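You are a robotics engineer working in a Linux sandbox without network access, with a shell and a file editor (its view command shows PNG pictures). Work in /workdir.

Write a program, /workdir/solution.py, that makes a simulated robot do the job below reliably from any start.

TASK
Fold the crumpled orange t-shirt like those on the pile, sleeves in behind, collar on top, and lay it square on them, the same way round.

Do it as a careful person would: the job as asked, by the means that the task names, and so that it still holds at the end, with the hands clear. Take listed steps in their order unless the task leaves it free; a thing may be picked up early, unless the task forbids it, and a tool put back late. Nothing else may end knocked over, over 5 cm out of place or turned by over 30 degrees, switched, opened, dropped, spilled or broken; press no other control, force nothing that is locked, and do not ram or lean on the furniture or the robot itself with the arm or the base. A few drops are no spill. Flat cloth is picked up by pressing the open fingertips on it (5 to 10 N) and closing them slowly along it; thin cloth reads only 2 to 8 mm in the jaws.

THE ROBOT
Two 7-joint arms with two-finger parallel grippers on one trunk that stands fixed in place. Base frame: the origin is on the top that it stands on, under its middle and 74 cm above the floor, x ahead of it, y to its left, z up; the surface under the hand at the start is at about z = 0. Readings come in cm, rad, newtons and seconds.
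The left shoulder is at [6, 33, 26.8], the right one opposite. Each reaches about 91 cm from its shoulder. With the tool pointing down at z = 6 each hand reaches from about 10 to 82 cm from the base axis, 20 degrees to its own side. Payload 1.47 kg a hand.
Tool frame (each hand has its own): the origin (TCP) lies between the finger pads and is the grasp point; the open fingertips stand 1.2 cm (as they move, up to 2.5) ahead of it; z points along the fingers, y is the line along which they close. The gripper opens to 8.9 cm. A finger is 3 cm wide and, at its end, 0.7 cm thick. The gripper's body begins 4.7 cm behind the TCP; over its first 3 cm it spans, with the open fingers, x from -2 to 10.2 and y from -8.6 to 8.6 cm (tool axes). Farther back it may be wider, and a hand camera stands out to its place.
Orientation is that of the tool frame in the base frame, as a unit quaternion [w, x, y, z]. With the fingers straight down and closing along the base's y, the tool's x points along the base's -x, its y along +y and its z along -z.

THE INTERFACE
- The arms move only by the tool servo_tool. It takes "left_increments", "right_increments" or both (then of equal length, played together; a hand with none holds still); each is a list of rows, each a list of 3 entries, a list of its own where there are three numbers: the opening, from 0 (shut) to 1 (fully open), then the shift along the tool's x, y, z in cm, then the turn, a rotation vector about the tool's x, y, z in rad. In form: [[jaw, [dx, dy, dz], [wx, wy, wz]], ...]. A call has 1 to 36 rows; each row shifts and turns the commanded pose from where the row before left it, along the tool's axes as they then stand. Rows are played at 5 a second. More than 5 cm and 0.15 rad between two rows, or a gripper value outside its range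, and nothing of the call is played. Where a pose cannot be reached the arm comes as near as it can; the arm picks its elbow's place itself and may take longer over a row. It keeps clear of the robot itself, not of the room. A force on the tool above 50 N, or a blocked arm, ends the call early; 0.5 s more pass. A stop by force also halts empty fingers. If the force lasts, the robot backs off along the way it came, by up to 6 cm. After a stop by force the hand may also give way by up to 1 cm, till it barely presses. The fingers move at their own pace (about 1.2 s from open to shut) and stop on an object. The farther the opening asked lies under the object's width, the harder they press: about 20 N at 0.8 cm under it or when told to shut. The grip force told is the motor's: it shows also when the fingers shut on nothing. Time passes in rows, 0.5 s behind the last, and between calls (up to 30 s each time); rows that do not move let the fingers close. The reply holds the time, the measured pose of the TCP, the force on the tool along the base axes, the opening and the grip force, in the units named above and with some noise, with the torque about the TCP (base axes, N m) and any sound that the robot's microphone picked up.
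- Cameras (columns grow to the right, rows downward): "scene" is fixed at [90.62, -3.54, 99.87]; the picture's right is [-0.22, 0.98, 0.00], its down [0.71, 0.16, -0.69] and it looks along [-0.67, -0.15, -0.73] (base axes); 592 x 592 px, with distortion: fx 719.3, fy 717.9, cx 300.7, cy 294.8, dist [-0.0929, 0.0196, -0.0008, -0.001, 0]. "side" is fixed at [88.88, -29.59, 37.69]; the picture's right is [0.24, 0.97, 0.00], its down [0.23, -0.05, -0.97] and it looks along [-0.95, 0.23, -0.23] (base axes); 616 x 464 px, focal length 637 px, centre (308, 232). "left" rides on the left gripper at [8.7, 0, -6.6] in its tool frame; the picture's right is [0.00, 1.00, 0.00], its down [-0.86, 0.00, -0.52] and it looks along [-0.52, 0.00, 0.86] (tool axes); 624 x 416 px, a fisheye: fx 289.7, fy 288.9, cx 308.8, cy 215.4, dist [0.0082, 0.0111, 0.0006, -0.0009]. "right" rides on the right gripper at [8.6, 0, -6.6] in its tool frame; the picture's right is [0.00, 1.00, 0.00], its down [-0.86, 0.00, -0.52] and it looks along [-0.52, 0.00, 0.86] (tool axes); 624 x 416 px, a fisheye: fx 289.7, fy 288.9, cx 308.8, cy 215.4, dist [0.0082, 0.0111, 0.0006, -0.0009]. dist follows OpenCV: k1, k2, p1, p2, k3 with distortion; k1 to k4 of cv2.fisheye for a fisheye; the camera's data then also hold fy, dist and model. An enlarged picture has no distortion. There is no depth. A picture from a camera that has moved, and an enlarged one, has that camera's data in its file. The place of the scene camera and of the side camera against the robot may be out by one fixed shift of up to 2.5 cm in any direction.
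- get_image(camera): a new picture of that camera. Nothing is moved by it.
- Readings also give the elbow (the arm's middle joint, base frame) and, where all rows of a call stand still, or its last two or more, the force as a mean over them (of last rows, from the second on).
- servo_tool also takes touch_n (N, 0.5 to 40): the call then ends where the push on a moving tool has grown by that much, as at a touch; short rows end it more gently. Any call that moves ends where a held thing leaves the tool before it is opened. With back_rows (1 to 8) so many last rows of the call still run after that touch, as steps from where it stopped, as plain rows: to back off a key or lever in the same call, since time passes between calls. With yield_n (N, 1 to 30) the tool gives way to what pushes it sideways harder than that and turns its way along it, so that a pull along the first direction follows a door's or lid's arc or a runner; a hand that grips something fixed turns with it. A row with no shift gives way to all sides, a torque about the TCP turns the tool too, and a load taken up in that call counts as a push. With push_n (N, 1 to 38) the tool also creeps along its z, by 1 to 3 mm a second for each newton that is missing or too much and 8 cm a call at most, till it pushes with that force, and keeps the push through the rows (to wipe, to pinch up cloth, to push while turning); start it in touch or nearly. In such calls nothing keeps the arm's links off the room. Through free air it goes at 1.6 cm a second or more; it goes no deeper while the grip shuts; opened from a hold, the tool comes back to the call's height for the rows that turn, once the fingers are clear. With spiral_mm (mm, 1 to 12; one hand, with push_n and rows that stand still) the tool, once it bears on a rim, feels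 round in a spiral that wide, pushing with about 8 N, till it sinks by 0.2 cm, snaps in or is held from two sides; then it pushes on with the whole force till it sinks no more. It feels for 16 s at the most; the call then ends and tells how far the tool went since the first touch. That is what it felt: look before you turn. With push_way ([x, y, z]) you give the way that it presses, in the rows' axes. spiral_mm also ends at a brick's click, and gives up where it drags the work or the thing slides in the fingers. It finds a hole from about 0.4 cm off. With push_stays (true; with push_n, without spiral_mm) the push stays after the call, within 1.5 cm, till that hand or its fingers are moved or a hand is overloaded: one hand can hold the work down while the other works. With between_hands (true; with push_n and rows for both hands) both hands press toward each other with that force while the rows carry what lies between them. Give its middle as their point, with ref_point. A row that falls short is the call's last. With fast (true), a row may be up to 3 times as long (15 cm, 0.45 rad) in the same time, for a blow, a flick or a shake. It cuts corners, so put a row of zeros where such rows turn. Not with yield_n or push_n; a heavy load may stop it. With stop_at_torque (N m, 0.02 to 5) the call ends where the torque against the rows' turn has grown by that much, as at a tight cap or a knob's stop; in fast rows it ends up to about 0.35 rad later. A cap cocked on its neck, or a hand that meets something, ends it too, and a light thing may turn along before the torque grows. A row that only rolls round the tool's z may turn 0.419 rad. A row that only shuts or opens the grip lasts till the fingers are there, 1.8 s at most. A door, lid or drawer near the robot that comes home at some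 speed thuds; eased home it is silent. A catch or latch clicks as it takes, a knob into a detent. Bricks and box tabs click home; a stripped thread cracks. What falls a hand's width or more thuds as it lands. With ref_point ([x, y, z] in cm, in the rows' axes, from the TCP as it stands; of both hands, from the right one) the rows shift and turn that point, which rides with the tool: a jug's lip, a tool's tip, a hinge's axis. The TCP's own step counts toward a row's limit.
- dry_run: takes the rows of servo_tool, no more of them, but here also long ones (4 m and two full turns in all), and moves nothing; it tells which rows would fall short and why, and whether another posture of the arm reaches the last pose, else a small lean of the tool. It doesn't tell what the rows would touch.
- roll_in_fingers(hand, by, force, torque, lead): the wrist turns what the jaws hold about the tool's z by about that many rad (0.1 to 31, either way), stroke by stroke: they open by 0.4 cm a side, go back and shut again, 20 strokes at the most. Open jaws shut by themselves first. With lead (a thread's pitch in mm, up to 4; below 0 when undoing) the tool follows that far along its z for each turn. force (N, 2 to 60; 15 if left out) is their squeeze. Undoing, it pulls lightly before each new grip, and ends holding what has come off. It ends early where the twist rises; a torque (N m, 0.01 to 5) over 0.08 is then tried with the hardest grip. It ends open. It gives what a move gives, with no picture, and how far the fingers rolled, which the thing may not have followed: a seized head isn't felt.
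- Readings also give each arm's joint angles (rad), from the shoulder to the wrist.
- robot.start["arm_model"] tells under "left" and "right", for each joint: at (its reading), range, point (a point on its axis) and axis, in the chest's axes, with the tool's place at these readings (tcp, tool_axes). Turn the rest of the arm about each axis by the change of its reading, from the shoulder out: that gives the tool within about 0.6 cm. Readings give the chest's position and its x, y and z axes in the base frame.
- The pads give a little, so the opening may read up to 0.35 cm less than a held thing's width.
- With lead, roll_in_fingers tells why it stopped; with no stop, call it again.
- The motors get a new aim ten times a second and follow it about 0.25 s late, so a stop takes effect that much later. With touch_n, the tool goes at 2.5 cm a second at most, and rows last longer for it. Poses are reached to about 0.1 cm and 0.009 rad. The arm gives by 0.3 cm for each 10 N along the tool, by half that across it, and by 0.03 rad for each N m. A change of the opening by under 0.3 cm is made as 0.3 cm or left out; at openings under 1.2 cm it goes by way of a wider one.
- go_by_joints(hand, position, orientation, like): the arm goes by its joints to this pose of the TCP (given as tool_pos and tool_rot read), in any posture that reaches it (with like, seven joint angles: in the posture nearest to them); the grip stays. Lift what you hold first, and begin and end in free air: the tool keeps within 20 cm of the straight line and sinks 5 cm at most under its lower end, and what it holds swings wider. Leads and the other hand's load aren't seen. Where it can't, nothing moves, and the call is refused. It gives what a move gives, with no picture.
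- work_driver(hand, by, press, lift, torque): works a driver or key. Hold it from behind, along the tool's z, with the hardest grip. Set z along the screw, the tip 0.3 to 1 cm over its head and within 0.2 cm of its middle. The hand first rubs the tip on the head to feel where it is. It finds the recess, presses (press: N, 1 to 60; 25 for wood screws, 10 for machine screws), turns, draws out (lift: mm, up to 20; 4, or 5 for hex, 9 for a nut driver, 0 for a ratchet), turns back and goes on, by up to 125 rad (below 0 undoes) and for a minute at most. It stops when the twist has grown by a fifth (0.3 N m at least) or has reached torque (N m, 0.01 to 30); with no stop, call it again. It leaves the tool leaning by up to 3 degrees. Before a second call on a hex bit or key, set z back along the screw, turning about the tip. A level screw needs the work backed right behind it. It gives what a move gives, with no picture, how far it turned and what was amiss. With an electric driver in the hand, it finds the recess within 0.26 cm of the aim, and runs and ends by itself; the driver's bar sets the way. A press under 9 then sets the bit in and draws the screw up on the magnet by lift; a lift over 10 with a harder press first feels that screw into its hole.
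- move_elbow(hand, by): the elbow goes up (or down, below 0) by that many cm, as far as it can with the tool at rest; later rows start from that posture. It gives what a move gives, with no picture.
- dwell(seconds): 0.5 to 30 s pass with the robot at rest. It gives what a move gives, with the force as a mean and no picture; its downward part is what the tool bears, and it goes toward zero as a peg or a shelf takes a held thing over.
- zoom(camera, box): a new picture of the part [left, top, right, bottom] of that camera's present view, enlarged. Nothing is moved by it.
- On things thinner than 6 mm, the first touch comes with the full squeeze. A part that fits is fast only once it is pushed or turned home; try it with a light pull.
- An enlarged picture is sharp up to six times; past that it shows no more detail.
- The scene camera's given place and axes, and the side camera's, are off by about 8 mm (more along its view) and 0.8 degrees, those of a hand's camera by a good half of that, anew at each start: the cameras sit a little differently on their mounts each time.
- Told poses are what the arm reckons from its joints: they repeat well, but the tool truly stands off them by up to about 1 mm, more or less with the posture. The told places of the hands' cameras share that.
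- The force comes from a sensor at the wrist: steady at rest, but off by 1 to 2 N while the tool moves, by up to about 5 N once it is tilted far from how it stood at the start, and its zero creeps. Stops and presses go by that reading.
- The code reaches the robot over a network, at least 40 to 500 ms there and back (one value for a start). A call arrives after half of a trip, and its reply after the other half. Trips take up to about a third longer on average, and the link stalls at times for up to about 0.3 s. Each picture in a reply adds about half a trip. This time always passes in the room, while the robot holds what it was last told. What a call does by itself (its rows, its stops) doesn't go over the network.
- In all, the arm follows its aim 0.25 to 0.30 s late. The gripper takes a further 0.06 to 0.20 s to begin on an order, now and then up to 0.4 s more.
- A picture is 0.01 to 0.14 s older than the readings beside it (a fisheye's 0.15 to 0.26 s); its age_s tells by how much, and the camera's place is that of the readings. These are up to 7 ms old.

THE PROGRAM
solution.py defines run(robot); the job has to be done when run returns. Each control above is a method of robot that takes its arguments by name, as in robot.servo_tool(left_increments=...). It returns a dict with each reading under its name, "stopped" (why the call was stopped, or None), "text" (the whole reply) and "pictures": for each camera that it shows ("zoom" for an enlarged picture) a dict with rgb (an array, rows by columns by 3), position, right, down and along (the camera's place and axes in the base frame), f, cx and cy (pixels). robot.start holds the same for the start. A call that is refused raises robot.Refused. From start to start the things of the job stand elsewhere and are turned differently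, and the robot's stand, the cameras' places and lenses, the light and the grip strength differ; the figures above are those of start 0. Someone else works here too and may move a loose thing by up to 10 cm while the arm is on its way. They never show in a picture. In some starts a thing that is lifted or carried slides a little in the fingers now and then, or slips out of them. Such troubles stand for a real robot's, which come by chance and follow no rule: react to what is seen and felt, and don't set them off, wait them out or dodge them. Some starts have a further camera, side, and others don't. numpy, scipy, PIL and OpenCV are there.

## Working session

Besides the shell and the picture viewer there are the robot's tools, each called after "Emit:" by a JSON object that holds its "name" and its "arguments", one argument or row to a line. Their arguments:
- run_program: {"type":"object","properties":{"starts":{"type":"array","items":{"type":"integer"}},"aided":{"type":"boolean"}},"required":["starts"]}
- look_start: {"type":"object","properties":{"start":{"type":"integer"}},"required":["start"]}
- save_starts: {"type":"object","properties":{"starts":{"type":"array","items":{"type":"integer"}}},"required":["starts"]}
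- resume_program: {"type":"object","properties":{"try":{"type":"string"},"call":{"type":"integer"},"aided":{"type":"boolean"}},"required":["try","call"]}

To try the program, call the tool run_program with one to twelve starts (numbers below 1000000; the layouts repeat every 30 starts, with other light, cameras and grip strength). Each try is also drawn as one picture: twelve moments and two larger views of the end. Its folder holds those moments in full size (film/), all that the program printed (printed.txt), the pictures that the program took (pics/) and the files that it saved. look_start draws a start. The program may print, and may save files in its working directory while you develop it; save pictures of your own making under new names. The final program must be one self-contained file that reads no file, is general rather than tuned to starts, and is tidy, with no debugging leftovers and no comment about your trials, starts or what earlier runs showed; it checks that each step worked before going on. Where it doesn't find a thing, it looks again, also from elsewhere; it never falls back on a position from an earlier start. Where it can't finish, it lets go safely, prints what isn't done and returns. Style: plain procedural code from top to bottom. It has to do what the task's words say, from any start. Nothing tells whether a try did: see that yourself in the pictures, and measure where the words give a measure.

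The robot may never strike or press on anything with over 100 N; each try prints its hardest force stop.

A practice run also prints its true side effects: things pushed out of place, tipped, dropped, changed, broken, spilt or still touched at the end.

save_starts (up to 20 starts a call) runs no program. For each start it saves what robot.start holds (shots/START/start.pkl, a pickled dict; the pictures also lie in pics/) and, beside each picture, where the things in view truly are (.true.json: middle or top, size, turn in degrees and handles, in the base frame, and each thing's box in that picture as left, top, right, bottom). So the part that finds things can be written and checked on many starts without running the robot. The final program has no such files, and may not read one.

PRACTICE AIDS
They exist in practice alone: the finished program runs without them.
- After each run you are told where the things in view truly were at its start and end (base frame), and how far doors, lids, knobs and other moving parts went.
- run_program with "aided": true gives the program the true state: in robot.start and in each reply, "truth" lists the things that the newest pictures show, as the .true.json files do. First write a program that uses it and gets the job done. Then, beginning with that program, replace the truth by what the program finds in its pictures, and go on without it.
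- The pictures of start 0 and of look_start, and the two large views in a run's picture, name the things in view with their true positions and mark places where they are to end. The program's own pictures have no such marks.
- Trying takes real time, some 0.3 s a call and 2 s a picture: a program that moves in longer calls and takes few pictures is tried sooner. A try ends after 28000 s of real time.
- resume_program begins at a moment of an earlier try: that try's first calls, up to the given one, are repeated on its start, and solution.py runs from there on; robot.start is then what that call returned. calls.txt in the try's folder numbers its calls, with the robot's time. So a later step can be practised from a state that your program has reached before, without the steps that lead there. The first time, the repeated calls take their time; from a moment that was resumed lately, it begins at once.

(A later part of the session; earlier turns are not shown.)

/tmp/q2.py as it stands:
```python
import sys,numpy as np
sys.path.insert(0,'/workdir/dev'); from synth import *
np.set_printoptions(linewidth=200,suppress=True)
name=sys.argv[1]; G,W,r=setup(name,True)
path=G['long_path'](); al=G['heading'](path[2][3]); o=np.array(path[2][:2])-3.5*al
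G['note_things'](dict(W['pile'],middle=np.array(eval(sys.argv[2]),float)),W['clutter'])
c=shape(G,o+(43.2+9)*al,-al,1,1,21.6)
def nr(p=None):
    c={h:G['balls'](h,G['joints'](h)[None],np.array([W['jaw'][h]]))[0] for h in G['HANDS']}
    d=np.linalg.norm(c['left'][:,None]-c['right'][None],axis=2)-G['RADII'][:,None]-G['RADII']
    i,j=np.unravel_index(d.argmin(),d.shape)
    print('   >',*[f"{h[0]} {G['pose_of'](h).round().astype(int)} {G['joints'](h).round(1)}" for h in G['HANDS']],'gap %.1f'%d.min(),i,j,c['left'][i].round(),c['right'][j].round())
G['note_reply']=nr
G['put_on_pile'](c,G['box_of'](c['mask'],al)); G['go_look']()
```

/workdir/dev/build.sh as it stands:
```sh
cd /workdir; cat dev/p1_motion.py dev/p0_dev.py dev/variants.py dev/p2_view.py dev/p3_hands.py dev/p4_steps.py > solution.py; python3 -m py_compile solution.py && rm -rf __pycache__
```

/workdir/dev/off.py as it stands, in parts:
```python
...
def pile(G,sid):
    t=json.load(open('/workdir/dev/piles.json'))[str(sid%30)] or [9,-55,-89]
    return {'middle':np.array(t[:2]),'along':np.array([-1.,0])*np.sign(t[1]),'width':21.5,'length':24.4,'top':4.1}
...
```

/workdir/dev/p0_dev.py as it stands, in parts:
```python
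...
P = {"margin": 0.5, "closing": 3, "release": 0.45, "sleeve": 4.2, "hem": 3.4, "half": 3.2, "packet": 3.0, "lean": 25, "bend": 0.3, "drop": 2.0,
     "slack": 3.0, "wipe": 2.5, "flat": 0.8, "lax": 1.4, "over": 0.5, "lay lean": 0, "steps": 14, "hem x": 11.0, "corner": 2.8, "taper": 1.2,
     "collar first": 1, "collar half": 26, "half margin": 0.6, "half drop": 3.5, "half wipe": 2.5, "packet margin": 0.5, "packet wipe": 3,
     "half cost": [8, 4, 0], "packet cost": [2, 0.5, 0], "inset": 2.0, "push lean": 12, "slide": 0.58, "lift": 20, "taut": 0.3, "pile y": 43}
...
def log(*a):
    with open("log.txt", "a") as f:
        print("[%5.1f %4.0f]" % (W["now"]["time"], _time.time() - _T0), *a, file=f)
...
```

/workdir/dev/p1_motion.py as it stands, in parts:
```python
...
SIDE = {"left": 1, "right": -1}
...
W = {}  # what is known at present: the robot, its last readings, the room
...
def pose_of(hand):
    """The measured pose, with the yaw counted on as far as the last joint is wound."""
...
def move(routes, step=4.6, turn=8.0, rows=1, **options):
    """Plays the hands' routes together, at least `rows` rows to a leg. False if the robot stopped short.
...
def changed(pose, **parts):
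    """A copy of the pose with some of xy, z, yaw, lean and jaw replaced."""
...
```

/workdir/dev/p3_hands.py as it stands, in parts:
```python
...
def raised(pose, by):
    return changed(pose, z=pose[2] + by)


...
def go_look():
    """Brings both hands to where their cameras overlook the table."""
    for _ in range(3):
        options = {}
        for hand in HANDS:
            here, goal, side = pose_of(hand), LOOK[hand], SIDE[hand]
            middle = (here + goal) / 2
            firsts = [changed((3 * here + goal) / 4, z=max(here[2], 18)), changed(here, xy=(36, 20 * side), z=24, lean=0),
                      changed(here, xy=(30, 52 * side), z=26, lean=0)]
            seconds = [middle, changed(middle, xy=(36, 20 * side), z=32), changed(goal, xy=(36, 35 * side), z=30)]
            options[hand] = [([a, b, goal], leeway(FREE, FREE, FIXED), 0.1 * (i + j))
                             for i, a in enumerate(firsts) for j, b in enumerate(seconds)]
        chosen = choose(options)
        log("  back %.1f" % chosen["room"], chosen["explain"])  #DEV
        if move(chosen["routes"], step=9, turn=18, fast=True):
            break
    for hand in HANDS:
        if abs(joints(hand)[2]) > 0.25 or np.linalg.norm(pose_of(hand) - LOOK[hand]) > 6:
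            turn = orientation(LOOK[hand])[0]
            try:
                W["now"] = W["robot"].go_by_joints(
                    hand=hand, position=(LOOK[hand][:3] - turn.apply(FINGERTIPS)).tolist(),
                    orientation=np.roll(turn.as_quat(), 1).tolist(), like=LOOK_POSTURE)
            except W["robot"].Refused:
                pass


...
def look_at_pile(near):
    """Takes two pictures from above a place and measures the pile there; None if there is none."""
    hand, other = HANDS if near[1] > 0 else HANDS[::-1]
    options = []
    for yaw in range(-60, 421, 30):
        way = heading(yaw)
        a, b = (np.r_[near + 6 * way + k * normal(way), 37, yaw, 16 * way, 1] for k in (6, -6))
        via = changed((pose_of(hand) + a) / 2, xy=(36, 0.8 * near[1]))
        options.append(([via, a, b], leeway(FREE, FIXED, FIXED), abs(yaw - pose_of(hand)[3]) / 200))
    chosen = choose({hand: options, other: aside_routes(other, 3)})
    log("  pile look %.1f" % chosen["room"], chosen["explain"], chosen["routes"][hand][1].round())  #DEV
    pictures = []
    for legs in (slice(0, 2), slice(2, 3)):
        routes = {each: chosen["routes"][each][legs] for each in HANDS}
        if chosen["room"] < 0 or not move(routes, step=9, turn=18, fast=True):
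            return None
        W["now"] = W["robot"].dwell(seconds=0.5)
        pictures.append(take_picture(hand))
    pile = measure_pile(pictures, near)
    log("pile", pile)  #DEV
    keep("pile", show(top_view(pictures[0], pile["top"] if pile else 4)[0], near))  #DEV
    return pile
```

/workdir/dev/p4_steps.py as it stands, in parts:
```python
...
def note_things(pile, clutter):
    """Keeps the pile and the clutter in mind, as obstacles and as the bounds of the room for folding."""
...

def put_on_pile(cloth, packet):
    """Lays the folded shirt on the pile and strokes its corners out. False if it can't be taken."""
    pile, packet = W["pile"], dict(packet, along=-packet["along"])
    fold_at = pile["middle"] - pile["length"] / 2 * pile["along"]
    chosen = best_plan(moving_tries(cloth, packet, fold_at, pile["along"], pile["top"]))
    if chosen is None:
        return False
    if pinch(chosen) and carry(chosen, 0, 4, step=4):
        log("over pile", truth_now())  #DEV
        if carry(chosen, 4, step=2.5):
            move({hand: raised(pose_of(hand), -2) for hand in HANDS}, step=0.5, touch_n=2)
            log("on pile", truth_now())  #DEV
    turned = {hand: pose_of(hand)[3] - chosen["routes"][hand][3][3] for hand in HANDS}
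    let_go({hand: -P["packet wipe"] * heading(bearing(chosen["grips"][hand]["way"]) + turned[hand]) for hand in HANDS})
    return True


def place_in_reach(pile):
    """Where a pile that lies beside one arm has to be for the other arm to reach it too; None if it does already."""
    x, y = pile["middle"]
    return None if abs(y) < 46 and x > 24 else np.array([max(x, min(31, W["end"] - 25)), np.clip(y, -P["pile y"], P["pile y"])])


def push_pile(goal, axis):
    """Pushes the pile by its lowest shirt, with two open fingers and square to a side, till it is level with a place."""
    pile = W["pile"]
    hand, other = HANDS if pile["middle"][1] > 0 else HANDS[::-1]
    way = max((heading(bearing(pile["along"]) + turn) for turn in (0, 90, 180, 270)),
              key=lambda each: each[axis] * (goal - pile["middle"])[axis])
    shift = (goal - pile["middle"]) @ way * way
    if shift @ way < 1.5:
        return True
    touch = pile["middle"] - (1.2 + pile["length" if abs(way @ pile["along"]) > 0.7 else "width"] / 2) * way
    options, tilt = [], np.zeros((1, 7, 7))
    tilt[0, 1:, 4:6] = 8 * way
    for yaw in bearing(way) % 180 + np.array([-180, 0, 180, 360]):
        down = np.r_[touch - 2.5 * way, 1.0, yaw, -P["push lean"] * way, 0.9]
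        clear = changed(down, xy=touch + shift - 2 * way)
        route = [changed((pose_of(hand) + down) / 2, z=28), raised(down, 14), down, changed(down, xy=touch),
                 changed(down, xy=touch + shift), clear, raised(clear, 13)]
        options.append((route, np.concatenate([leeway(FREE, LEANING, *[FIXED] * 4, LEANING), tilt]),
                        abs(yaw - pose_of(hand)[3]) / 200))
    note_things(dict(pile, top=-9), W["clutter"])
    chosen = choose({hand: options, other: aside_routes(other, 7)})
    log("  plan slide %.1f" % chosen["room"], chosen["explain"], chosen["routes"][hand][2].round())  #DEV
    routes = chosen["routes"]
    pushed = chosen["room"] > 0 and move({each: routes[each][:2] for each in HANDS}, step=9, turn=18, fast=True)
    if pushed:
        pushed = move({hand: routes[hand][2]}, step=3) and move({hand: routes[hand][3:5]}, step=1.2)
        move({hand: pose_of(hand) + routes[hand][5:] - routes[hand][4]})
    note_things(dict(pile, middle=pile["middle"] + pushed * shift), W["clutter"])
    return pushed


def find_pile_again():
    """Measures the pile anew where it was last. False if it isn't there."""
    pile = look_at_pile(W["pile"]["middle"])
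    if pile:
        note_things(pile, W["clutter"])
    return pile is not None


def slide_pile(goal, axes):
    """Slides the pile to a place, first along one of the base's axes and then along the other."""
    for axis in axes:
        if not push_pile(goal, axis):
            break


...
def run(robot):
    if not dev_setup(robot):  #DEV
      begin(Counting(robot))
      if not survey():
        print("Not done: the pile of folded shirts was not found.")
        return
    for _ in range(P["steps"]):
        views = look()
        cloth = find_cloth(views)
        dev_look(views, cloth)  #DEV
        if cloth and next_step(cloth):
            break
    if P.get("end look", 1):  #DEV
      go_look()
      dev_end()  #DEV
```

```bash
cd /workdir; python3 - <<'EOF'
s=open('dev/p4_steps.py').read()
s=s.replace('''    options, tilt = [], np.zeros((1, 7, 7))
''','''    touch[1] += 1.5 * SIDE[hand] * (axis == 0)  # leaves the wrist more room beside its own shoulder
    options, tilt = [], np.zeros((1, 7, 7))
''')
s=s.replace('''    put_on_pile(cloth, packet)
    look_at_pile''','''    put_on_pile(cloth, packet)
    go_look()
    look_at_pile''')
s=s.replace('''    for _ in range(P["steps"]):
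''','''    if P.get("slide test"):  #DEV
        find_pile_again(); home, near = W["pile"]["middle"], place_in_reach(W["pile"]); log("home", home, near)  #DEV
        slide_pile(near, (0, 1)); find_pile_again(); go_look(); find_pile_again(); slide_pile(home, (1, 0)); find_pile_again(); go_look()  #DEV
        return  #DEV
    for _ in range(P["steps"]):
''')
open('dev/p4_steps.py','w').write(s)
EOF
echo 'P["slide test"]=1' > dev/variants.py; sh dev/build.sh; python3 dev/synth.py p B58 B63b 2>&1 | cut -c1-220 | grep -v "room -\|room [01]"; python3 /tmp/q2.py B63b "(31,-43)" | cut -c1-260
```

```text
B58 (np.float64(-40.5), np.float64(26.2))
[ 31. -43.]
        plan slide 2.1 it8 bend 14.8 Rself 2.1@1 [ -7. -54.   1.   0.   0.   0.   1.]
        plan slide 4.9 it0 bend 0.0  [ 31. -67.   1.  90.  -0. -12.   1.]
   out None open cpu 0.7 sim 25.5 miss 0.0
[ 31. -43.]
        plan ['left', 'right'] room 2.1 cost 5.2 it5 bend 3.9 = 2.1@11 tilts [33, 22]
        plan ['left', 'right'] room 2.6 cost 4.5 it5 bend 8.2  tilts [39, 43]
        plan release 1.3 it1 bend 0.9 = 1.3@2
   place4 True open cpu 12.9 sim 26.5 miss 0.0
        plan ['left', 'right'] room 2.0 cost 5.3 it8 bend 7.6 = 2.0@1 tilts [34, 16]
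        plan ['left', 'right'] room 2.0 cost 6.1 it8 bend 15.2 = 2.0@1 tilts [26, 48]
        plan release 0.1 it0 bend 0.0 = 0.1@3
   place9 True open cpu 13.6 sim 26.1 miss 0.0
        plan slide 3.8 it0 bend 0.0  [ 31. -29.   1. 270.   0.  12.   1.]
        plan slide 2.6 it1 bend 0.1  [ 47. -54.   1.   0.  10.  -0.   1.]
   back None open cpu 0.4 sim 25.5 miss 0.0
[  9.3 -52.1]
B63b (np.float64(-40.5), np.float64(27.400000000000002))
[ 31. -43.]
        plan slide 1.5 it6 bend 3.6 Rself 1.5@1 [ -2. -54.   1. 180.  -8.   0.   1.]
        plan slide 4.8 it0 bend 0.0  [ 31. -67.   1. 270.  -0. -12.   1.]
   out None open cpu 1.4 sim 20.5 miss 0.2
[ 31. -43.]
        plan ['left', 'right'] room 2.1 cost 5.2 it6 bend 4.6 Lmast 2.1@5 tilts [35, 19]
        plan ['left', 'right'] room 2.7 cost 4.9 it5 bend 12.2  tilts [45, 41]
        plan release 1.6 it2 bend 3.0 = 1.6@0
   place4 True open cpu 11.5 sim 26.5 miss 0.0
        plan ['left', 'right'] room 2.3 cost 5.0 it8 bend 5.2  tilts [36, 19]
        plan ['left', 'right'] room 2.6 cost 5.4 it8 bend 14.0  tilts [37, 48]
        plan ['left', 'right'] room 2.1 cost 6.4 it8 bend 23.9 = 2.1@1 tilts [39, 14]
        plan release 1.3 it2 bend 3.5 = 1.3@0
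   place9 True open cpu 12.6 sim 27.1 miss 3.4
        plan slide 3.8 it0 bend 0.0  [ 31. -29.   1. 270.   0.  12.   1.]
        plan slide 4.7 it0 bend 0.0  [ 47. -54.   1. 180.  12.  -0.   1.]
   back None open cpu 0.3 sim 20.3 miss 0.0
[ 14.3 -52.1]
   > l [ 39  -8  11 215 -33 -19   0] [ 0.7  0.4  0.5  1.9 -0.9  1.2  2.3] r [ 39   8  11 325  14 -10   0] [ 0.5  0.4  0.3  1.9  0.2  0.9 -1.9] gap 3.5 18 15 [ 26. -10.  35.] [ 33. -11.  46.]
   > l [ 39  -8   2 215 -30 -21   0] [ 0.8  0.6  0.5  1.9 -1.   1.1  2.4] r [ 39   8   2 325  14 -10   0] [ 0.5  0.5  0.3  1.9  0.2  0.8 -1.9] gap 3.5 15 13 [24. -1. 38.] [26. -9. 48.]
   > l [ 39  -8   2 215 -30 -21   0] [ 0.8  0.6  0.5  1.9 -1.   1.1  2.4] r [ 39   8   2 325  14 -10   0] [ 0.5  0.5  0.3  1.9  0.2  0.8 -1.9] gap 3.5 15 13 [24. -1. 38.] [26. -9. 48.]
   > l [ 38  -7   2 215 -30 -21   0] [ 0.7  0.6  0.5  1.9 -1.   1.1  2.4] r [ 38   7   2 325  14 -10   0] [ 0.5  0.5  0.3  2.   0.2  0.7 -1.9] gap 3.5 26 23 [39. -6. 16.] [40.  3. 13.]
   > l [ 43 -36  34  35 -20  34   0] [ 1.   0.6  0.1  1.2 -0.1  0.7 -1.4] r [ 43 -50  34 145  -1   0   0] [-0.1 -0.3 -0.3  1.9 -0.1  1.5  0.2] gap 9.1 28 23 [ 42. -34.  41.] [ 44. -48.  45.]
   > l [ 21 -36   7  35  11   4   0] [ 1.2  1.   0.2  1.   0.   1.2 -1.2] r [ 21 -50   7 145   7  -7   0] [-0.3 -0.6 -0.6  2.9 -0.4  1.   0. ] gap 3.4 17 5 [ 18. -28.  35.] [  9. -25.  27.]
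   > l [ 21 -36   5  35  11   4   0] [ 1.2  1.   0.2  1.   0.   1.1 -1.2] r [ 21 -50   5 145   7  -7   0] [-0.3 -0.5 -0.6  2.9 -0.4  0.9  0. ] gap 2.3 17 5 [ 18. -28.  33.] [  9. -25.  27.]
   > l [ 16 -33  13  35  35  -2   0] [ 1.1  1.1  0.4  0.6  0.2  1.6 -1.3] r [ 19 -53  13 145  12 -13   0] [-0.3 -0.5 -0.6  2.6 -0.3  1.3 -0.1] gap 4.0 26 4 [ 16. -38.  25.] [  5. -35.  27.]
   > l [36 15 44  0 16  0  1] [ 0.3 -0.1  0.2  1.4  0.1  2.  -2.7] r [ 36 -15  44 360  16   0   1] [ 1.1 -0.1 -0.6  1.5  0.1  2.  -2.6] gap 12.8 28 27 [38.  8. 50.] [38. -8. 50.]
```

Emit:
{"name": "run_program", "arguments": {
  "starts": [4,5,6,19],
  "aided": true
}}

```text
start 4: the program ran to its end; ended at 89 s after 55 calls; force stops 1, the hardest at 50 N; side effects: rs pile was pushed out of place; rs pile was pushed out of place; picture: runs/015_start4/film.png
truly, at the start (base frame, cm): orange t-shirt middle [13.3, -12.3, 2.6], its own corners (two of the hem, then the upper outer ends) [[7.3, -12.1, 0.6], [11.7, -9.0, 0.2], [12.8, -15.8, 0.1], [19.2, 1.0, 0.7]], the middle of its top edge [18.5, -10.5, 0.2], 20% lying open; folded orange t-shirt middle [9.3, -52.1, 3.1], turned -89.0 degrees
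truly, at the end (base frame, cm): orange t-shirt middle [13.3, -12.3, 2.6], its own corners (two of the hem, then the upper outer ends) [[7.3, -12.1, 0.6], [11.7, -9.0, 0.2], [12.8, -15.8, 0.1], [19.2, 1.0, 0.7]], the middle of its top edge [18.5, -10.5, 0.2], 20% lying open

start 5: the program ran to its end; ended at 98 s after 56 calls; force stops 0; side effects: rs pile was pushed out of place; picture: runs/015_start5/film.png
truly, at the start (base frame, cm): orange t-shirt middle [15.2, -11.1, 2.6], its own corners (two of the hem, then the upper outer ends) [[9.2, -11.9, 0.6], [13.0, -8.1, 0.2], [15.3, -14.6, 0.1], [18.7, 3.1, 0.7]], the middle of its top edge [20.0, -8.4, 0.2], 21% lying open
truly, at the end (base frame, cm): orange t-shirt middle [15.2, -11.1, 2.6], its own corners (two of the hem, then the upper outer ends) [[9.2, -11.9, 0.6], [13.0, -8.1, 0.2], [15.3, -14.6, 0.1], [18.7, 3.1, 0.7]], the middle of its top edge [20.0, -8.4, 0.2], 21% lying open

start 6: the program ran to its end; ended at 118 s after 58 calls; force stops 0; side effects: none; picture: runs/015_start6/film.png
truly, at the start (base frame, cm): orange t-shirt middle [23.0, -13.0, 2.6], its own corners (two of the hem, then the upper outer ends) [[17.8, -15.9, 0.6], [19.9, -11.0, 0.2], [24.3, -16.3, 0.1], [21.5, 1.5, 0.7]], the middle of its top edge [26.7, -8.8, 0.2], 20% lying open; folded orange t-shirt middle [14.3, -57.1, 3.1], turned -89.0 degrees; folded orange t-shirt middle [14.0, -56.7, 1.0], turned -91.0 degrees
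truly, at the end (base frame, cm): orange t-shirt middle [23.0, -13.0, 2.6], its own corners (two of the hem, then the upper outer ends) [[17.8, -15.9, 0.6], [19.9, -11.0, 0.2], [24.3, -16.3, 0.1], [21.5, 1.5, 0.7]], the middle of its top edge [26.7, -8.8, 0.2], 20% lying open

start 19: the program ran to its end; ended at 94 s after 55 calls; force stops 0; side effects: rs pile was pushed out of place; picture: runs/015_start19/film.png
truly, at the start (base frame, cm): orange t-shirt middle [14.7, -5.6, 2.6], its own corners (two of the hem, then the upper outer ends) [[9.3, -8.1, 0.6], [11.7, -3.3, 0.2], [15.8, -8.9, 0.1], [14.0, 9.0, 0.7]], the middle of its top edge [18.6, -1.6, 0.2], 20% lying open; folded orange t-shirt middle [14.3, -52.1, 3.1], turned -89.0 degrees; folded orange t-shirt middle [14.0, -51.7, 1.0], turned -91.0 degrees
truly, at the end (base frame, cm): orange t-shirt middle [14.7, -5.6, 2.6], its own corners (two of the hem, then the upper outer ends) [[9.3, -8.1, 0.6], [11.7, -3.3, 0.2], [15.8, -8.9, 0.1], [14.0, 9.0, 0.7]], the middle of its top edge [18.6, -1.6, 0.2], 20% lying open
```

```bash
cd /workdir; for s in 4 5 6 19; do echo == $s; cut -c1-170 runs/015_start$s/log.txt | sed -n '/home/,$p'| sed 's/l \[[^r]*r /r /' | grep -v "back "; done
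```

```text
== 4
[ 23.5   46] home [  9.16005516 -51.47238541] [ 31. -43.]
[ 23.5   46]   plan slide 1.9 it8 bend 6.4 Rjoints 1.9@4 Rself 1.9@4 Rmast 2.0@1 [ -6. -53.   1. 181. -15.  -0.   1.]
[ 27.1   50]     r [-5.9, -53.3, 15.0, 181.3, -29.9, 6.9] g7.88 F[0.0, 0.0, -0.1]
[ 28.7   53]     r [-5.8, -53.4, 1.0, 181.5, -15.7, -0.4] g7.88 F[0.2, 0.0, 0.1]
[ 33.8   64]     r [18.7, -52.8, 1.1, 181.2, -15.3, -0.3] g8.20 F[-2.6, -0.4, 4.9]
[ 35.4   69]     r [16.7, -52.8, 13.8, 181.4, -16.1, 0.0] g7.96 F[-0.1, -0.3, -0.1]
[ 35.4   69]   plan slide 4.6 it0 bend 0.0  [ 32. -65.   1. 271.   0. -12.   1.]
[ 38.1   73]     r [31.4, -65.0, 15.1, 270.9, 0.3, -11.8] g7.96 F[0.0, 0.1, 0.1]
[ 39.8   76]     r [31.5, -64.8, 0.9, 271.6, 0.0, -12.2] g7.96 F[0.1, -0.1, -0.1]
[ 42.4   81]     r [31.2, -54.5, 1.1, 271.6, 0.8, -11.7] g8.08 F[-0.3, -1.7, 3.2]
[ 44.7   84]     r [31.4, -56.5, 14.0, 271.5, 0.5, -11.8] g7.96 F[-0.2, -0.1, 0.0]
[ 44.7   84]   pile look 5.0 it0 bend 0.0  [ 37. -49.  37. 270.  -0. -16.   1.]
[ 47.1   88]     r [37.0, -49.0, 37.0, 269.8, 0.1, -15.8] g8.88 F[0.2, 0.2, -0.1]
[ 49.5   93]     r [25.0, -49.0, 36.9, 269.8, -0.7, -15.9] g8.88 F[-0.1, -0.8, 0.2]
[ 50.7   97] pile {'middle': array([ 26.13262177, -44.44359589]), 'along': array([-0.99388373, -0.11043153]), 'width': 23.302583694458008, 'length': 26.643136978149414, '
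[ 53.9  102]     r [36.0, -15.0, 43.6, 359.9, 16.1, -0.1] g8.88 F[0.2, -0.2, -0.2]
[ 57.1  108]   pile look 5.0 it0 bend 0.0  [ 34. -47.  37. 300.   8. -14.   1.]
[ 59.6  112]     r [34.4, -46.4, 36.9, 300.0, 8.1, -13.8] g8.88 F[0.1, -0.4, -0.4]
[ 62.8  118]     r [23.9, -52.7, 36.9, 299.7, 8.0, -14.2] g8.88 F[0.4, 0.4, -0.2]
[ 63.9  122] pile {'middle': array([ 25.59653664, -44.46534729]), 'along': array([-0.99503719, -0.0995037 ]), 'width': 23.18560791015625, 'length': 26.86724853515625, 'fi
[ 63.9  122]   plan slide 1.7 it5 bend 14.7 Rjoints 1.7@4 [ 24. -29.   1. 276.  -4.  37.   1.]
[ 67.5  127]     r [24.0, -29.3, 14.9, 275.7, 1.6, 47.6] g8.04 F[0.6, 0.3, 0.3]
[ 69.2  133]     r [24.0, -29.3, 1.0, 276.0, -3.4, 37.6] g8.04 F[-0.2, 0.8, 0.0]
[ 71.4  145]     r [24.9, -37.0, 0.9, 275.6, -3.7, 36.9] g8.04 F[0.3, 0.6, -0.1]
[ 73.0  147]     r [24.6, -35.0, 14.0, 275.7, -3.8, 42.5] g8.04 F[0.0, 0.5, -0.3]
[ 73.0  147]   plan slide 2.7 it0 bend 0.0  [ 43. -50.   1. 186.  12.   1.   1.]
[ 75.1  151]     r [43.2, -49.8, 15.1, 185.6, 12.0, 1.4] g8.04 F[0.5, 0.3, -0.3]
[ 77.0  154]     r [43.1, -49.5, 1.3, 185.5, 12.5, 1.1] g8.04 F[-0.3, 0.6, 0.6]
[ 77.0  154]     !! stopped in row 5 (right hand): the force on the tool passed its limit at 50 N (the readings are from after the stop); the commanded pose is now the me
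[ 78.5  158]     r [45.1, -49.2, 14.4, 185.5, 12.1, 1.0] g8.04 F[0.6, 0.2, -0.4]
[ 78.5  158]   pile look 4.4 it0 bend 0.0  [ 20. -56.  37. 180. -16.   0.   1.]
[ 80.4  162]     r [20.1, -55.8, 37.0, 180.0, -16.0, -0.1] g8.84 F[0.1, 0.2, 0.0]
[ 82.8  167]     r [20.1, -43.7, 37.0, 179.8, -16.1, 0.4] g8.84 F[-0.4, 0.7, 0.0]
[ 83.9  171] pile {'middle': array([ 30.23463058, -47.33093262]), 'along': array([0.99589321, 0.09053575]), 'width': 20.507373809814453, 'length': 27.139118194580078, 'fi
[ 87.4  176]     r [35.9, -14.9, 43.5, 360.2, 15.7, 0.0] g8.84 F[0.3, -0.1, -0.4]
== 5
[ 24.8   47] home [  4.25 -57.25] [ 28.5 -43. ]
[ 24.8   47]   plan slide 2.4 it0 bend 0.0  [-11. -59.   1. 180. -12.   0.   1.]
[ 28.3   51]     r [-10.9, -58.9, 15.0, 180.1, -12.2, 0.2] g7.87 F[0.3, -0.3, 0.3]
[ 29.9   55]     r [-10.9, -58.6, 1.0, 180.1, -11.9, -0.1] g7.87 F[0.0, -0.3, 0.1]
[ 35.3   66]     r [15.9, -58.8, 1.1, 179.9, -11.8, 0.0] g8.29 F[-2.7, -0.3, 5.6]
[ 36.7   70]     r [13.9, -58.8, 13.9, 180.0, -12.1, 0.2] g8.00 F[-0.3, 0.1, 0.3]
[ 36.7   70]   plan slide 4.7 it0 bend 0.0  [ 28. -71.   1.  90.  -0. -12.   1.]
[ 38.6   73]     r [28.5, -71.1, 14.9, 89.7, 0.2, -12.6] g8.00 F[-0.1, -0.1, 0.1]
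[ 40.2   76]     r [28.5, -71.2, 0.9, 90.1, -0.1, -11.9] g8.00 F[0.2, -0.9, -0.5]
[ 43.9   83]     r [28.5, -54.3, 1.1, 90.2, 0.2, -11.7] g8.16 F[-0.4, -2.4, 3.8]
[ 45.4   85]     r [28.4, -56.2, 13.9, 90.1, -0.2, -11.8] g8.00 F[-0.1, -0.4, 0.1]
[ 45.4   85]   pile look 4.9 it0 bend 0.0  [ 22. -37.  37.  90.   0.  16.   1.]
[ 47.9   89]     r [22.7, -37.0, 37.1, 90.2, -0.0, 16.1] g8.90 F[0.1, 0.0, 0.4]
[ 50.1   95]     r [34.5, -37.0, 36.9, 90.0, 0.4, 16.0] g8.90 F[0.1, 0.2, -0.1]
[ 51.2   98] pile None
[ 56.2  104]     r [35.8, -15.0, 43.6, 360.0, 15.9, 0.1] g8.90 F[0.1, 0.0, 0.4]
[ 56.2  104]   pile look 5.0 it0 bend 0.0  [ 37. -45.  37. 300.   8. -14.   1.]
[ 58.7  108]     r [36.8, -45.1, 37.0, 300.1, 7.9, -14.0] g8.90 F[0.2, -0.2, 0.1]
[ 61.7  114]     r [26.4, -51.2, 37.0, 300.1, 7.9, -13.9] g8.90 F[0.2, -0.4, 0.0]
[ 62.7  118] pile None
[ 62.7  118]   plan slide 2.6 it3 bend 3.4  [ 29. -29.   1. 270.   0.  21.   1.]
[ 64.8  120]     r [28.4, -29.3, 14.9, 269.8, 7.4, 26.3] g8.00 F[0.3, 0.3, 0.5]
[ 67.2  123]     r [28.5, -29.2, 1.0, 270.0, -0.2, 21.1] g8.00 F[0.1, 0.1, 0.3]
[ 70.9  132]     r [28.5, -45.9, 1.0, 270.1, 0.5, 21.0] g8.13 F[0.2, 1.9, 3.3]
[ 72.3  135]     r [28.4, -43.9, 14.0, 270.0, 0.9, 24.6] g8.00 F[0.5, -0.3, 0.3]
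[ 72.3  135]   plan slide 2.8 it2 bend 1.0  [ 44. -59.   1.   0.   5.  -0.   1.]
[ 76.3  142]     r [43.6, -58.8, 15.0, -0.2, 3.7, 0.1] g8.00 F[0.0, -0.4, 0.2]
[ 77.9  144]     r [43.5, -58.7, 1.0, 0.5, 5.5, -0.2] g8.00 F[0.1, -0.4, 0.4]
[ 83.3  156]     r [16.9, -58.8, 1.2, 0.0, 5.0, 0.6] g8.16 F[3.5, 0.1, 7.2]
[ 84.6  160]     r [18.8, -58.7, 9.7, 0.0, 5.3, 0.3] g8.00 F[0.0, 0.0, 0.5]
[ 84.6  160]     !! stopped in row 4 (right hand): the held thing left the tool; the commanded pose is now the measured one
[ 85.5  161]     r [18.9, -58.8, 14.1, -0.1, 4.9, 0.5] g8.00 F[-0.1, -0.2, -0.5]
[ 85.5  161]   pile look 4.9 it0 bend 0.0  [ 10. -51.  37.   0.  16.   0.   1.]
[ 87.6  164]     r [10.3, -51.2, 37.0, -0.1, 15.7, 0.1] g8.70 F[-0.3, 0.0, 0.5]
[ 90.6  171]     r [10.4, -63.2, 37.1, 0.3, 16.1, 0.2] g8.70 F[0.3, -0.1, 0.0]
[ 91.7  175] pile {'middle': array([  6.02794075, -57.51176071]), 'along': array([ 0.99705448, -0.07669662]), 'width': 23.508216857910156, 'length': 26.11589813232422, 'f
[ 96.6  182]     r [36.2, -15.1, 43.6, 360.1, 15.6, -0.1] g8.70 F[0.4, 0.1, 0.0]
== 6
[ 31.0   54] home [ 13.40257931 -57.11605453] [ 31. -43.]
[ 31.0   54]   plan slide 4.2 it0 bend 0.0  [ -2. -59.   1.   1. -12.  -0.   1.]
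[ 36.9   62]     r [-1.7, -58.9, 14.9, 1.3, -12.2, -0.2] g8.01 F[-0.3, -0.4, -0.1]
[ 39.0   65]     r [-1.7, -59.0, 1.0, 1.4, -12.3, -0.4] g8.01 F[0.1, -0.4, -0.1]
[ 43.5   75]     r [18.8, -58.4, 1.0, 1.2, -11.2, -0.3] g8.20 F[-3.3, -0.4, 6.4]
[ 45.0   79]     r [16.8, -58.5, 8.5, 1.3, -11.7, -0.2] g7.92 F[0.0, -0.2, -0.5]
[ 45.0   79]     !! stopped in row 3 (right hand): the held thing left the tool; the commanded pose is now the measured one
[ 46.2   80]     r [16.8, -58.4, 13.5, 1.2, -11.3, 0.1] g7.92 F[0.1, -0.4, 0.1]
[ 46.2   80]   plan slide 4.9 it0 bend 0.0  [ 32. -71.   1.  91.   0. -12.   1.]
[ 48.7   83]     r [31.7, -70.8, 14.8, 91.2, 0.2, -12.6] g7.92 F[0.0, -0.4, -0.2]
[ 50.7   86]     r [31.5, -70.7, 1.0, 91.0, 0.3, -12.0] g7.92 F[-0.1, -0.5, 0.1]
[ 54.8   94]     r [31.3, -54.8, 1.3, 91.5, -0.0, -11.4] g8.15 F[-0.2, -4.3, 7.5]
[ 56.4   97]     r [31.3, -56.6, 9.7, 91.5, 0.2, -11.9] g7.92 F[-0.1, -0.3, -0.3]
[ 56.4   97]     !! stopped in row 4 (right hand): the held thing left the tool; the commanded pose is now the measured one
[ 57.6   99]     r [31.4, -56.8, 14.2, 91.5, -0.0, -11.0] g7.92 F[0.0, -0.2, -0.3]
[ 57.6   99]   pile look 4.7 it0 bend 0.0  [ 25. -37.  37.  90.   0.  16.   1.]
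[ 59.7  101]     r [25.0, -37.0, 37.1, 90.2, -0.6, 15.5] g8.88 F[-0.2, -0.4, -0.2]
[ 63.2  108]     r [37.1, -37.0, 36.9, 90.2, 0.5, 16.3] g8.88 F[0.0, -0.4, -0.1]
[ 64.7  112] pile None
[ 69.7  119]     r [36.0, -15.0, 43.6, 360.1, 16.0, 0.0] g8.88 F[-0.1, -0.6, -0.3]
[ 69.7  119]   pile look 5.0 it0 bend 0.0  [ 39. -45.  37. 300.   8. -14.   1.]
[ 71.9  122]     r [39.1, -45.3, 36.9, 299.7, 7.7, -14.2] g8.88 F[-0.3, -0.3, -0.4]
[ 76.3  130]     r [29.0, -51.1, 37.0, 300.0, 8.3, -13.9] g8.88 F[-0.3, -0.2, -0.3]
[ 77.8  134] pile None
[ 77.8  135]   plan slide 2.8 it1 bend 0.1  [ 31. -29.   1. 271.  -0.  10.   1.]
[ 81.3  139]     r [30.6, -28.9, 15.0, 271.4, 0.0, 10.2] g8.04 F[-0.1, -0.5, -0.1]
[ 83.3  141]     r [30.6, -29.1, 1.0, 271.3, 0.2, 10.7] g8.04 F[0.1, -0.1, -0.1]
[ 87.1  150]     r [31.1, -45.1, 1.0, 271.0, -0.4, 10.5] g8.15 F[-0.7, 1.7, 3.5]
[ 88.9  153]     r [31.0, -43.1, 14.0, 271.3, 0.1, 12.4] g8.04 F[0.1, -0.6, 0.2]
[ 88.9  153]   plan slide 4.6 it0 bend 0.0  [ 46. -58.   1. 181.  12.   0.   1.]
[ 91.4  157]     r [46.3, -58.0, 14.8, 181.0, 12.6, 0.2] g8.04 F[-0.1, -0.2, -0.5]
[ 93.6  160]     r [46.5, -57.8, 1.0, 181.2, 12.1, 0.1] g8.04 F[-0.3, -0.4, -0.2]
[ 98.2  170]     r [26.1, -58.5, 1.2, 181.4, 11.4, 0.6] g8.20 F[3.2, 0.2, 6.8]
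[ 99.8  174]     r [27.9, -58.4, 8.6, 181.4, 11.7, 0.6] g7.95 F[-0.5, -0.5, -0.2]
[ 99.8  174]     !! stopped in row 3 (right hand): the held thing left the tool; the commanded pose is now the measured one
[101.1  176]     r [28.1, -58.5, 13.5, 181.5, 11.5, 0.8] g7.95 F[-0.2, -0.4, -0.3]
[101.1  176]   pile look 5.0 it0 bend 0.0  [  7. -63.  37. 180. -16.   0.   1.]
[104.1  180]     r [7.4, -63.2, 36.9, 179.9, -16.2, -0.2] g8.85 F[-0.2, -0.2, -0.1]
[107.6  187]     r [7.4, -51.2, 36.9, 179.7, -15.9, 0.4] g8.85 F[0.1, -0.1, -0.1]
[109.1  191] pile {'middle': array([ 14.37499809, -56.74999237]), 'along': array([1., 0.]), 'width': 21.749996185302734, 'length': 24.999996185302734, 'fill': 0.897011788
[114.8  199]     r [35.8, -14.9, 43.4, 360.0, 16.1, 0.3] g8.85 F[-0.2, -0.3, -0.2]
== 19
[ 24.5   49] home [ 14.875 -52.375] [ 31. -43.]
[ 24.5   50]   plan slide 2.2 it7 bend 6.4 Rmast 2.2@1 [ -0. -54.   1. 180. -14.   0.   1.]
[ 28.8   55]     r [-0.5, -53.9, 15.0, 179.9, -39.4, 5.1] g7.88 F[-0.3, 0.3, -0.5]
[ 30.5   57]     r [-0.3, -53.8, 1.1, 180.3, -14.7, -0.3] g7.88 F[-0.6, 0.0, -0.1]
[ 34.5   65]     r [18.3, -54.0, 1.1, 179.9, -13.9, -0.2] g8.11 F[-2.4, -0.4, 4.1]
[ 36.1   68]     r [16.4, -53.9, 14.0, 179.9, -14.1, -0.1] g7.88 F[-0.1, -0.2, -0.4]
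[ 36.1   68]   plan slide 4.5 it0 bend 0.0  [ 31. -66.   1.  90.  -0. -12.   1.]
[ 38.8   71]     r [30.8, -66.4, 15.0, 90.0, 0.1, -12.1] g7.88 F[0.2, -0.4, 0.0]
[ 41.2   74]     r [31.1, -66.4, 1.0, 89.8, 0.1, -11.8] g7.88 F[0.4, -0.2, -0.3]
[ 44.0   80]     r [31.1, -54.6, 1.3, 89.8, -0.3, -11.8] g8.00 F[-0.8, -3.5, 7.0]
[ 45.5   82]     r [31.0, -56.5, 14.0, 89.8, -0.4, -12.0] g7.88 F[0.3, 0.3, 0.3]
[ 45.5   82]   pile look 4.9 it0 bend 0.0  [ 25. -37.  37.  90.   0.  16.   1.]
[ 47.2   85]     r [25.1, -37.1, 37.1, 90.6, -0.6, 15.8] g8.88 F[-0.5, -0.3, 0.3]
[ 50.3   91]     r [36.9, -37.1, 36.9, 90.0, 0.0, 15.9] g8.88 F[-0.3, -0.1, 0.2]
[ 51.4   95] pile {'middle': array([ 27.71927834, -44.959198  ]), 'along': array([ 0.08662962, -0.99624059]), 'width': 28.350479125976562, 'length': 23.185190200805664, '
[ 55.7  101]     r [36.0, -15.0, 43.5, 359.7, 16.0, -0.2] g8.88 F[0.1, -0.8, 0.3]
[ 57.8  105]   pile look 5.0 it0 bend 0.0  [ 36. -47.  37. 300.   8. -14.   1.]
[ 60.2  109]     r [36.2, -47.0, 36.9, 300.3, 8.1, -14.1] g8.88 F[0.2, -0.3, 0.0]
[ 63.3  116]     r [25.5, -53.2, 37.1, 300.1, 8.0, -13.5] g8.88 F[0.3, -0.4, 0.1]
[ 64.4  119] pile {'middle': array([ 28.83168411, -45.06682968]), 'along': array([ 0.0995037 , -0.99503719]), 'width': 28.40955352783203, 'length': 22.98659896850586, 'fi
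[ 64.4  119]   plan slide 2.6 it4 bend 8.5  [ 27. -30.   1. 276.  -3.  28.   1.]
[ 68.1  124]     r [27.3, -29.9, 15.0, 275.8, 5.9, 35.8] g7.96 F[0.3, -0.4, -0.1]
[ 69.7  128]     r [27.3, -29.9, 1.0, 275.4, -2.4, 28.6] g7.96 F[-0.3, -0.3, 0.2]
[ 72.0  132]     r [28.2, -38.2, 1.0, 275.9, -3.2, 28.5] g7.96 F[0.6, 0.2, 1.5]
[ 73.4  135]     r [27.9, -36.3, 13.9, 276.0, -1.7, 33.2] g7.96 F[-0.2, -0.7, -0.4]
[ 73.4  135]   plan slide 4.6 it0 bend 0.0  [ 47. -51.   1. 186.  12.   1.   1.]
[ 76.1  139]     r [47.2, -50.6, 15.1, 185.3, 12.1, 1.6] g7.96 F[0.1, -0.9, -0.1]
[ 78.5  142]     r [47.3, -50.8, 1.0, 185.9, 11.8, 1.3] g7.96 F[0.3, -0.6, 0.3]
[ 82.4  152]     r [30.2, -52.3, 1.2, 185.5, 11.9, 0.9] g8.04 F[2.5, 0.0, 3.8]
[ 83.8  154]     r [32.2, -52.1, 14.1, 185.8, 11.8, 1.3] g7.96 F[0.6, -0.9, 0.3]
[ 83.8  154]   pile look 4.9 it0 bend 0.0  [  9. -58.  37. 180. -16.   0.   1.]
[ 85.9  158]     r [9.0, -58.5, 37.0, 180.0, -15.9, -0.3] g8.68 F[0.4, -0.5, -0.4]
[ 88.2  163]     r [8.9, -46.4, 37.0, 179.9, -16.1, 0.5] g8.68 F[0.4, -0.6, -0.5]
[ 89.3  167] pile {'middle': array([ 17.28172493, -51.56916046]), 'along': array([0.9974587 , 0.07124705]), 'width': 21.125385284423828, 'length': 24.52743148803711, 'fil
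[ 93.5  174]     r [36.1, -15.0, 43.4, 359.9, 15.9, -0.1] g8.68 F[0.5, -0.8, 0.3]
```

View /workdir/runs/015_start4/film.png

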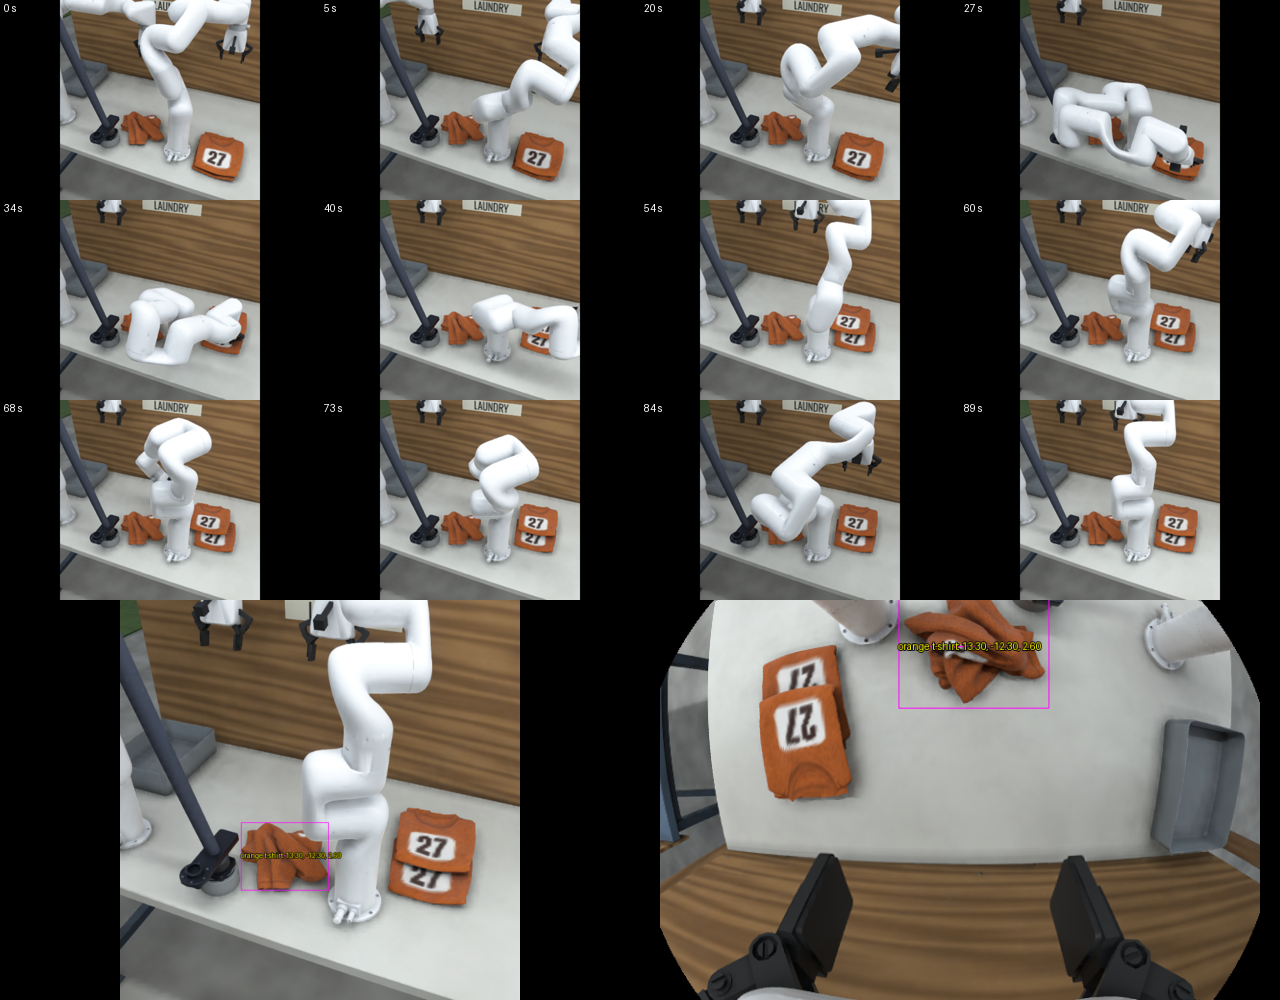

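```bash
cd /workdir; python3 - <<'EOF'
s=open('dev/p4_steps.py').read()
old=s[s.index('    if pushed:\n'):s.index('    note_things(dict(pile, middle=pile["middle"] + pushed * shift)')]
s=s.replace(old,'''    if pushed:
        move({hand: raised(routes[hand][2], 6)})
        move({hand: raised(routes[hand][2], -2)}, step=0.5, touch_n=3)
        height = pose_of(hand)[2] + 0.4
        pushed = height < 1.2 and move({hand: [changed(pose, z=height) for pose in routes[hand][2:5]]}, step=1.2)
        move({hand: pose_of(hand) + routes[hand][5:] - routes[hand][4]})
''')
s=s.replace('tilt[0, 1:, 4:6] = 8 * way','tilt[0, 1:, 4:6] = 4 * way')
s=s.replace('down = np.r_[touch - 2.5 * way, 1.0, yaw','down = np.r_[touch - 2.5 * way, 0.3, yaw')
s=s.replace('''        if not push_pile(goal, axis):
            break
''','''        for _ in range(3):
            pushed = push_pile(goal, axis)
            find_pile_again()
            if pushed:
                break
''')
s=s.replace('''        slide_pile(near, (0, 1))
        find_pile_again()
''','''        slide_pile(near, (0, 1))
''').replace('''        slide_pile(home, (1, 0))
        look_at_pile(W["pile"]["middle"])
''','''        slide_pile(home, (1, 0))
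''')
s=s.replace("slide_pile(near, (0, 1)); find_pile_again(); go_look(); find_pile_again(); slide_pile(home, (1, 0)); find_pile_again(); go_look()","slide_pile(near, (0, 1)); go_look(); find_pile_again(); slide_pile(home, (1, 0))")
open('dev/p4_steps.py','w').write(s)
s=open('dev/p3_hands.py').read()
s=s.replace('''log("pile", pile)''','''log("pile", pile and {k: np.round(v, 2).tolist() for k, v in pile.items() if k != "rough"})''')
open('dev/p3_hands.py','w').write(s)
EOF
sh dev/build.sh; python3 dev/synth.py p B58 2>&1 | cut -c1-220 | grep -v "room -\|room [01]"
```

```text
B58 (np.float64(-40.5), np.float64(26.2))
[ 31. -43.]
        plan slide 2.5 it7 bend 17.1  [ -7. -54.   0.   0.  -4.   0.   1.]
        plan slide 2.4 it0 bend 0.0  [ -7. -54.   0.   0. -12.   0.   1.]
        plan slide 2.3 it0 bend 0.0  [ -7. -54.   0.   0. -12.   0.   1.]
        plan slide 4.9 it0 bend 0.0  [  9. -67.   0.  90.  -0. -12.   1.]
        plan slide 4.8 it0 bend 0.0  [  9. -67.   0.  90.  -0. -12.   1.]
        plan slide 4.8 it0 bend 0.0  [  9. -67.   0.  90.  -0. -12.   1.]
   out None open cpu 0.9 sim 39.3 miss 0.0
[  9.3 -52.1]
   place4 False open cpu 9.4 sim 1.3 miss 0.0
   place9 False open cpu 9.1 sim 1.3 miss 0.0
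   back None open cpu 0.1 sim 1.3 miss 0.0
[  9.3 -52.1]
```

Emit:
{"name": "run_program", "arguments": {
  "starts": [4,5,6,19],
  "aided": true
}}

```text
start 4: the program ran to its end; ended at 115 s after 70 calls; force stops 0; side effects: none; picture: runs/016_start4/film.png
truly, at the start (base frame, cm): orange t-shirt middle [13.3, -12.3, 2.6], its own corners (two of the hem, then the upper outer ends) [[7.3, -12.1, 0.6], [11.7, -9.0, 0.2], [12.8, -15.8, 0.1], [19.2, 1.0, 0.7]], the middle of its top edge [18.5, -10.5, 0.2], 20% lying open; folded orange t-shirt middle [9.3, -52.1, 3.1], turned -89.0 degrees
truly, at the end (base frame, cm): orange t-shirt middle [13.3, -12.3, 2.6], its own corners (two of the hem, then the upper outer ends) [[7.3, -12.1, 0.6], [11.7, -9.0, 0.2], [12.8, -15.8, 0.1], [19.2, 1.0, 0.7]], the middle of its top edge [18.5, -10.5, 0.2], 20% lying open; folded orange t-shirt middle [8.1, -49.7, 3.1], turned -89.0 degrees; folded orange t-shirt middle [8.4, -50.1, 1.0], turned -90.0 degrees

start 5: the program ran to its end; ended at 116 s after 71 calls; force stops 0; side effects: none; picture: runs/016_start5/film.png
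truly, at the start (base frame, cm): orange t-shirt middle [15.2, -11.1, 2.6], its own corners (two of the hem, then the upper outer ends) [[9.2, -11.9, 0.6], [13.0, -8.1, 0.2], [15.3, -14.6, 0.1], [18.7, 3.1, 0.7]], the middle of its top edge [20.0, -8.4, 0.2], 21% lying open
truly, at the end (base frame, cm): orange t-shirt middle [15.2, -11.1, 2.6], its own corners (two of the hem, then the upper outer ends) [[9.2, -11.9, 0.6], [13.0, -8.1, 0.2], [15.3, -14.6, 0.1], [18.7, 3.1, 0.7]], the middle of its top edge [20.0, -8.4, 0.2], 21% lying open; folded orange t-shirt middle [3.2, -54.2, 3.1], turned -86.0 degrees; folded orange t-shirt middle [3.9, -54.0, 1.0], turned -87.0 degrees

start 6: the program ran to its end; ended at 132 s after 69 calls; force stops 0; side effects: none; picture: runs/016_start6/film.png
truly, at the start (base frame, cm): orange t-shirt middle [23.0, -13.0, 2.6], its own corners (two of the hem, then the upper outer ends) [[17.8, -15.9, 0.6], [19.9, -11.0, 0.2], [24.3, -16.3, 0.1], [21.5, 1.5, 0.7]], the middle of its top edge [26.7, -8.8, 0.2], 20% lying open; folded orange t-shirt middle [14.3, -57.1, 3.1], turned -89.0 degrees; folded orange t-shirt middle [14.0, -56.7, 1.0], turned -91.0 degrees
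truly, at the end (base frame, cm): orange t-shirt middle [23.0, -13.0, 2.6], its own corners (two of the hem, then the upper outer ends) [[17.8, -15.9, 0.6], [19.9, -11.0, 0.2], [24.3, -16.3, 0.1], [21.5, 1.5, 0.7]], the middle of its top edge [26.7, -8.8, 0.2], 20% lying open; folded orange t-shirt middle [13.0, -55.4, 3.1], turned -90.0 degrees; folded orange t-shirt middle [13.0, -55.8, 1.0], turned -90.0 degrees

start 19: the program ran to its end; ended at 112 s after 69 calls; force stops 0; side effects: none; picture: runs/016_start19/film.png
truly, at the start (base frame, cm): orange t-shirt middle [14.7, -5.6, 2.6], its own corners (two of the hem, then the upper outer ends) [[9.3, -8.1, 0.6], [11.7, -3.3, 0.2], [15.8, -8.9, 0.1], [14.0, 9.0, 0.7]], the middle of its top edge [18.6, -1.6, 0.2], 20% lying open; folded orange t-shirt middle [14.3, -52.1, 3.1], turned -89.0 degrees; folded orange t-shirt middle [14.0, -51.7, 1.0], turned -91.0 degrees
truly, at the end (base frame, cm): orange t-shirt middle [14.7, -5.6, 2.6], its own corners (two of the hem, then the upper outer ends) [[9.3, -8.1, 0.6], [11.7, -3.3, 0.2], [15.8, -8.9, 0.1], [14.0, 9.0, 0.7]], the middle of its top edge [18.6, -1.6, 0.2], 20% lying open; folded orange t-shirt middle [14.6, -51.9, 3.1], turned -85.0 degrees; folded orange t-shirt middle [15.0, -51.8, 1.0], turned -86.0 degrees
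```

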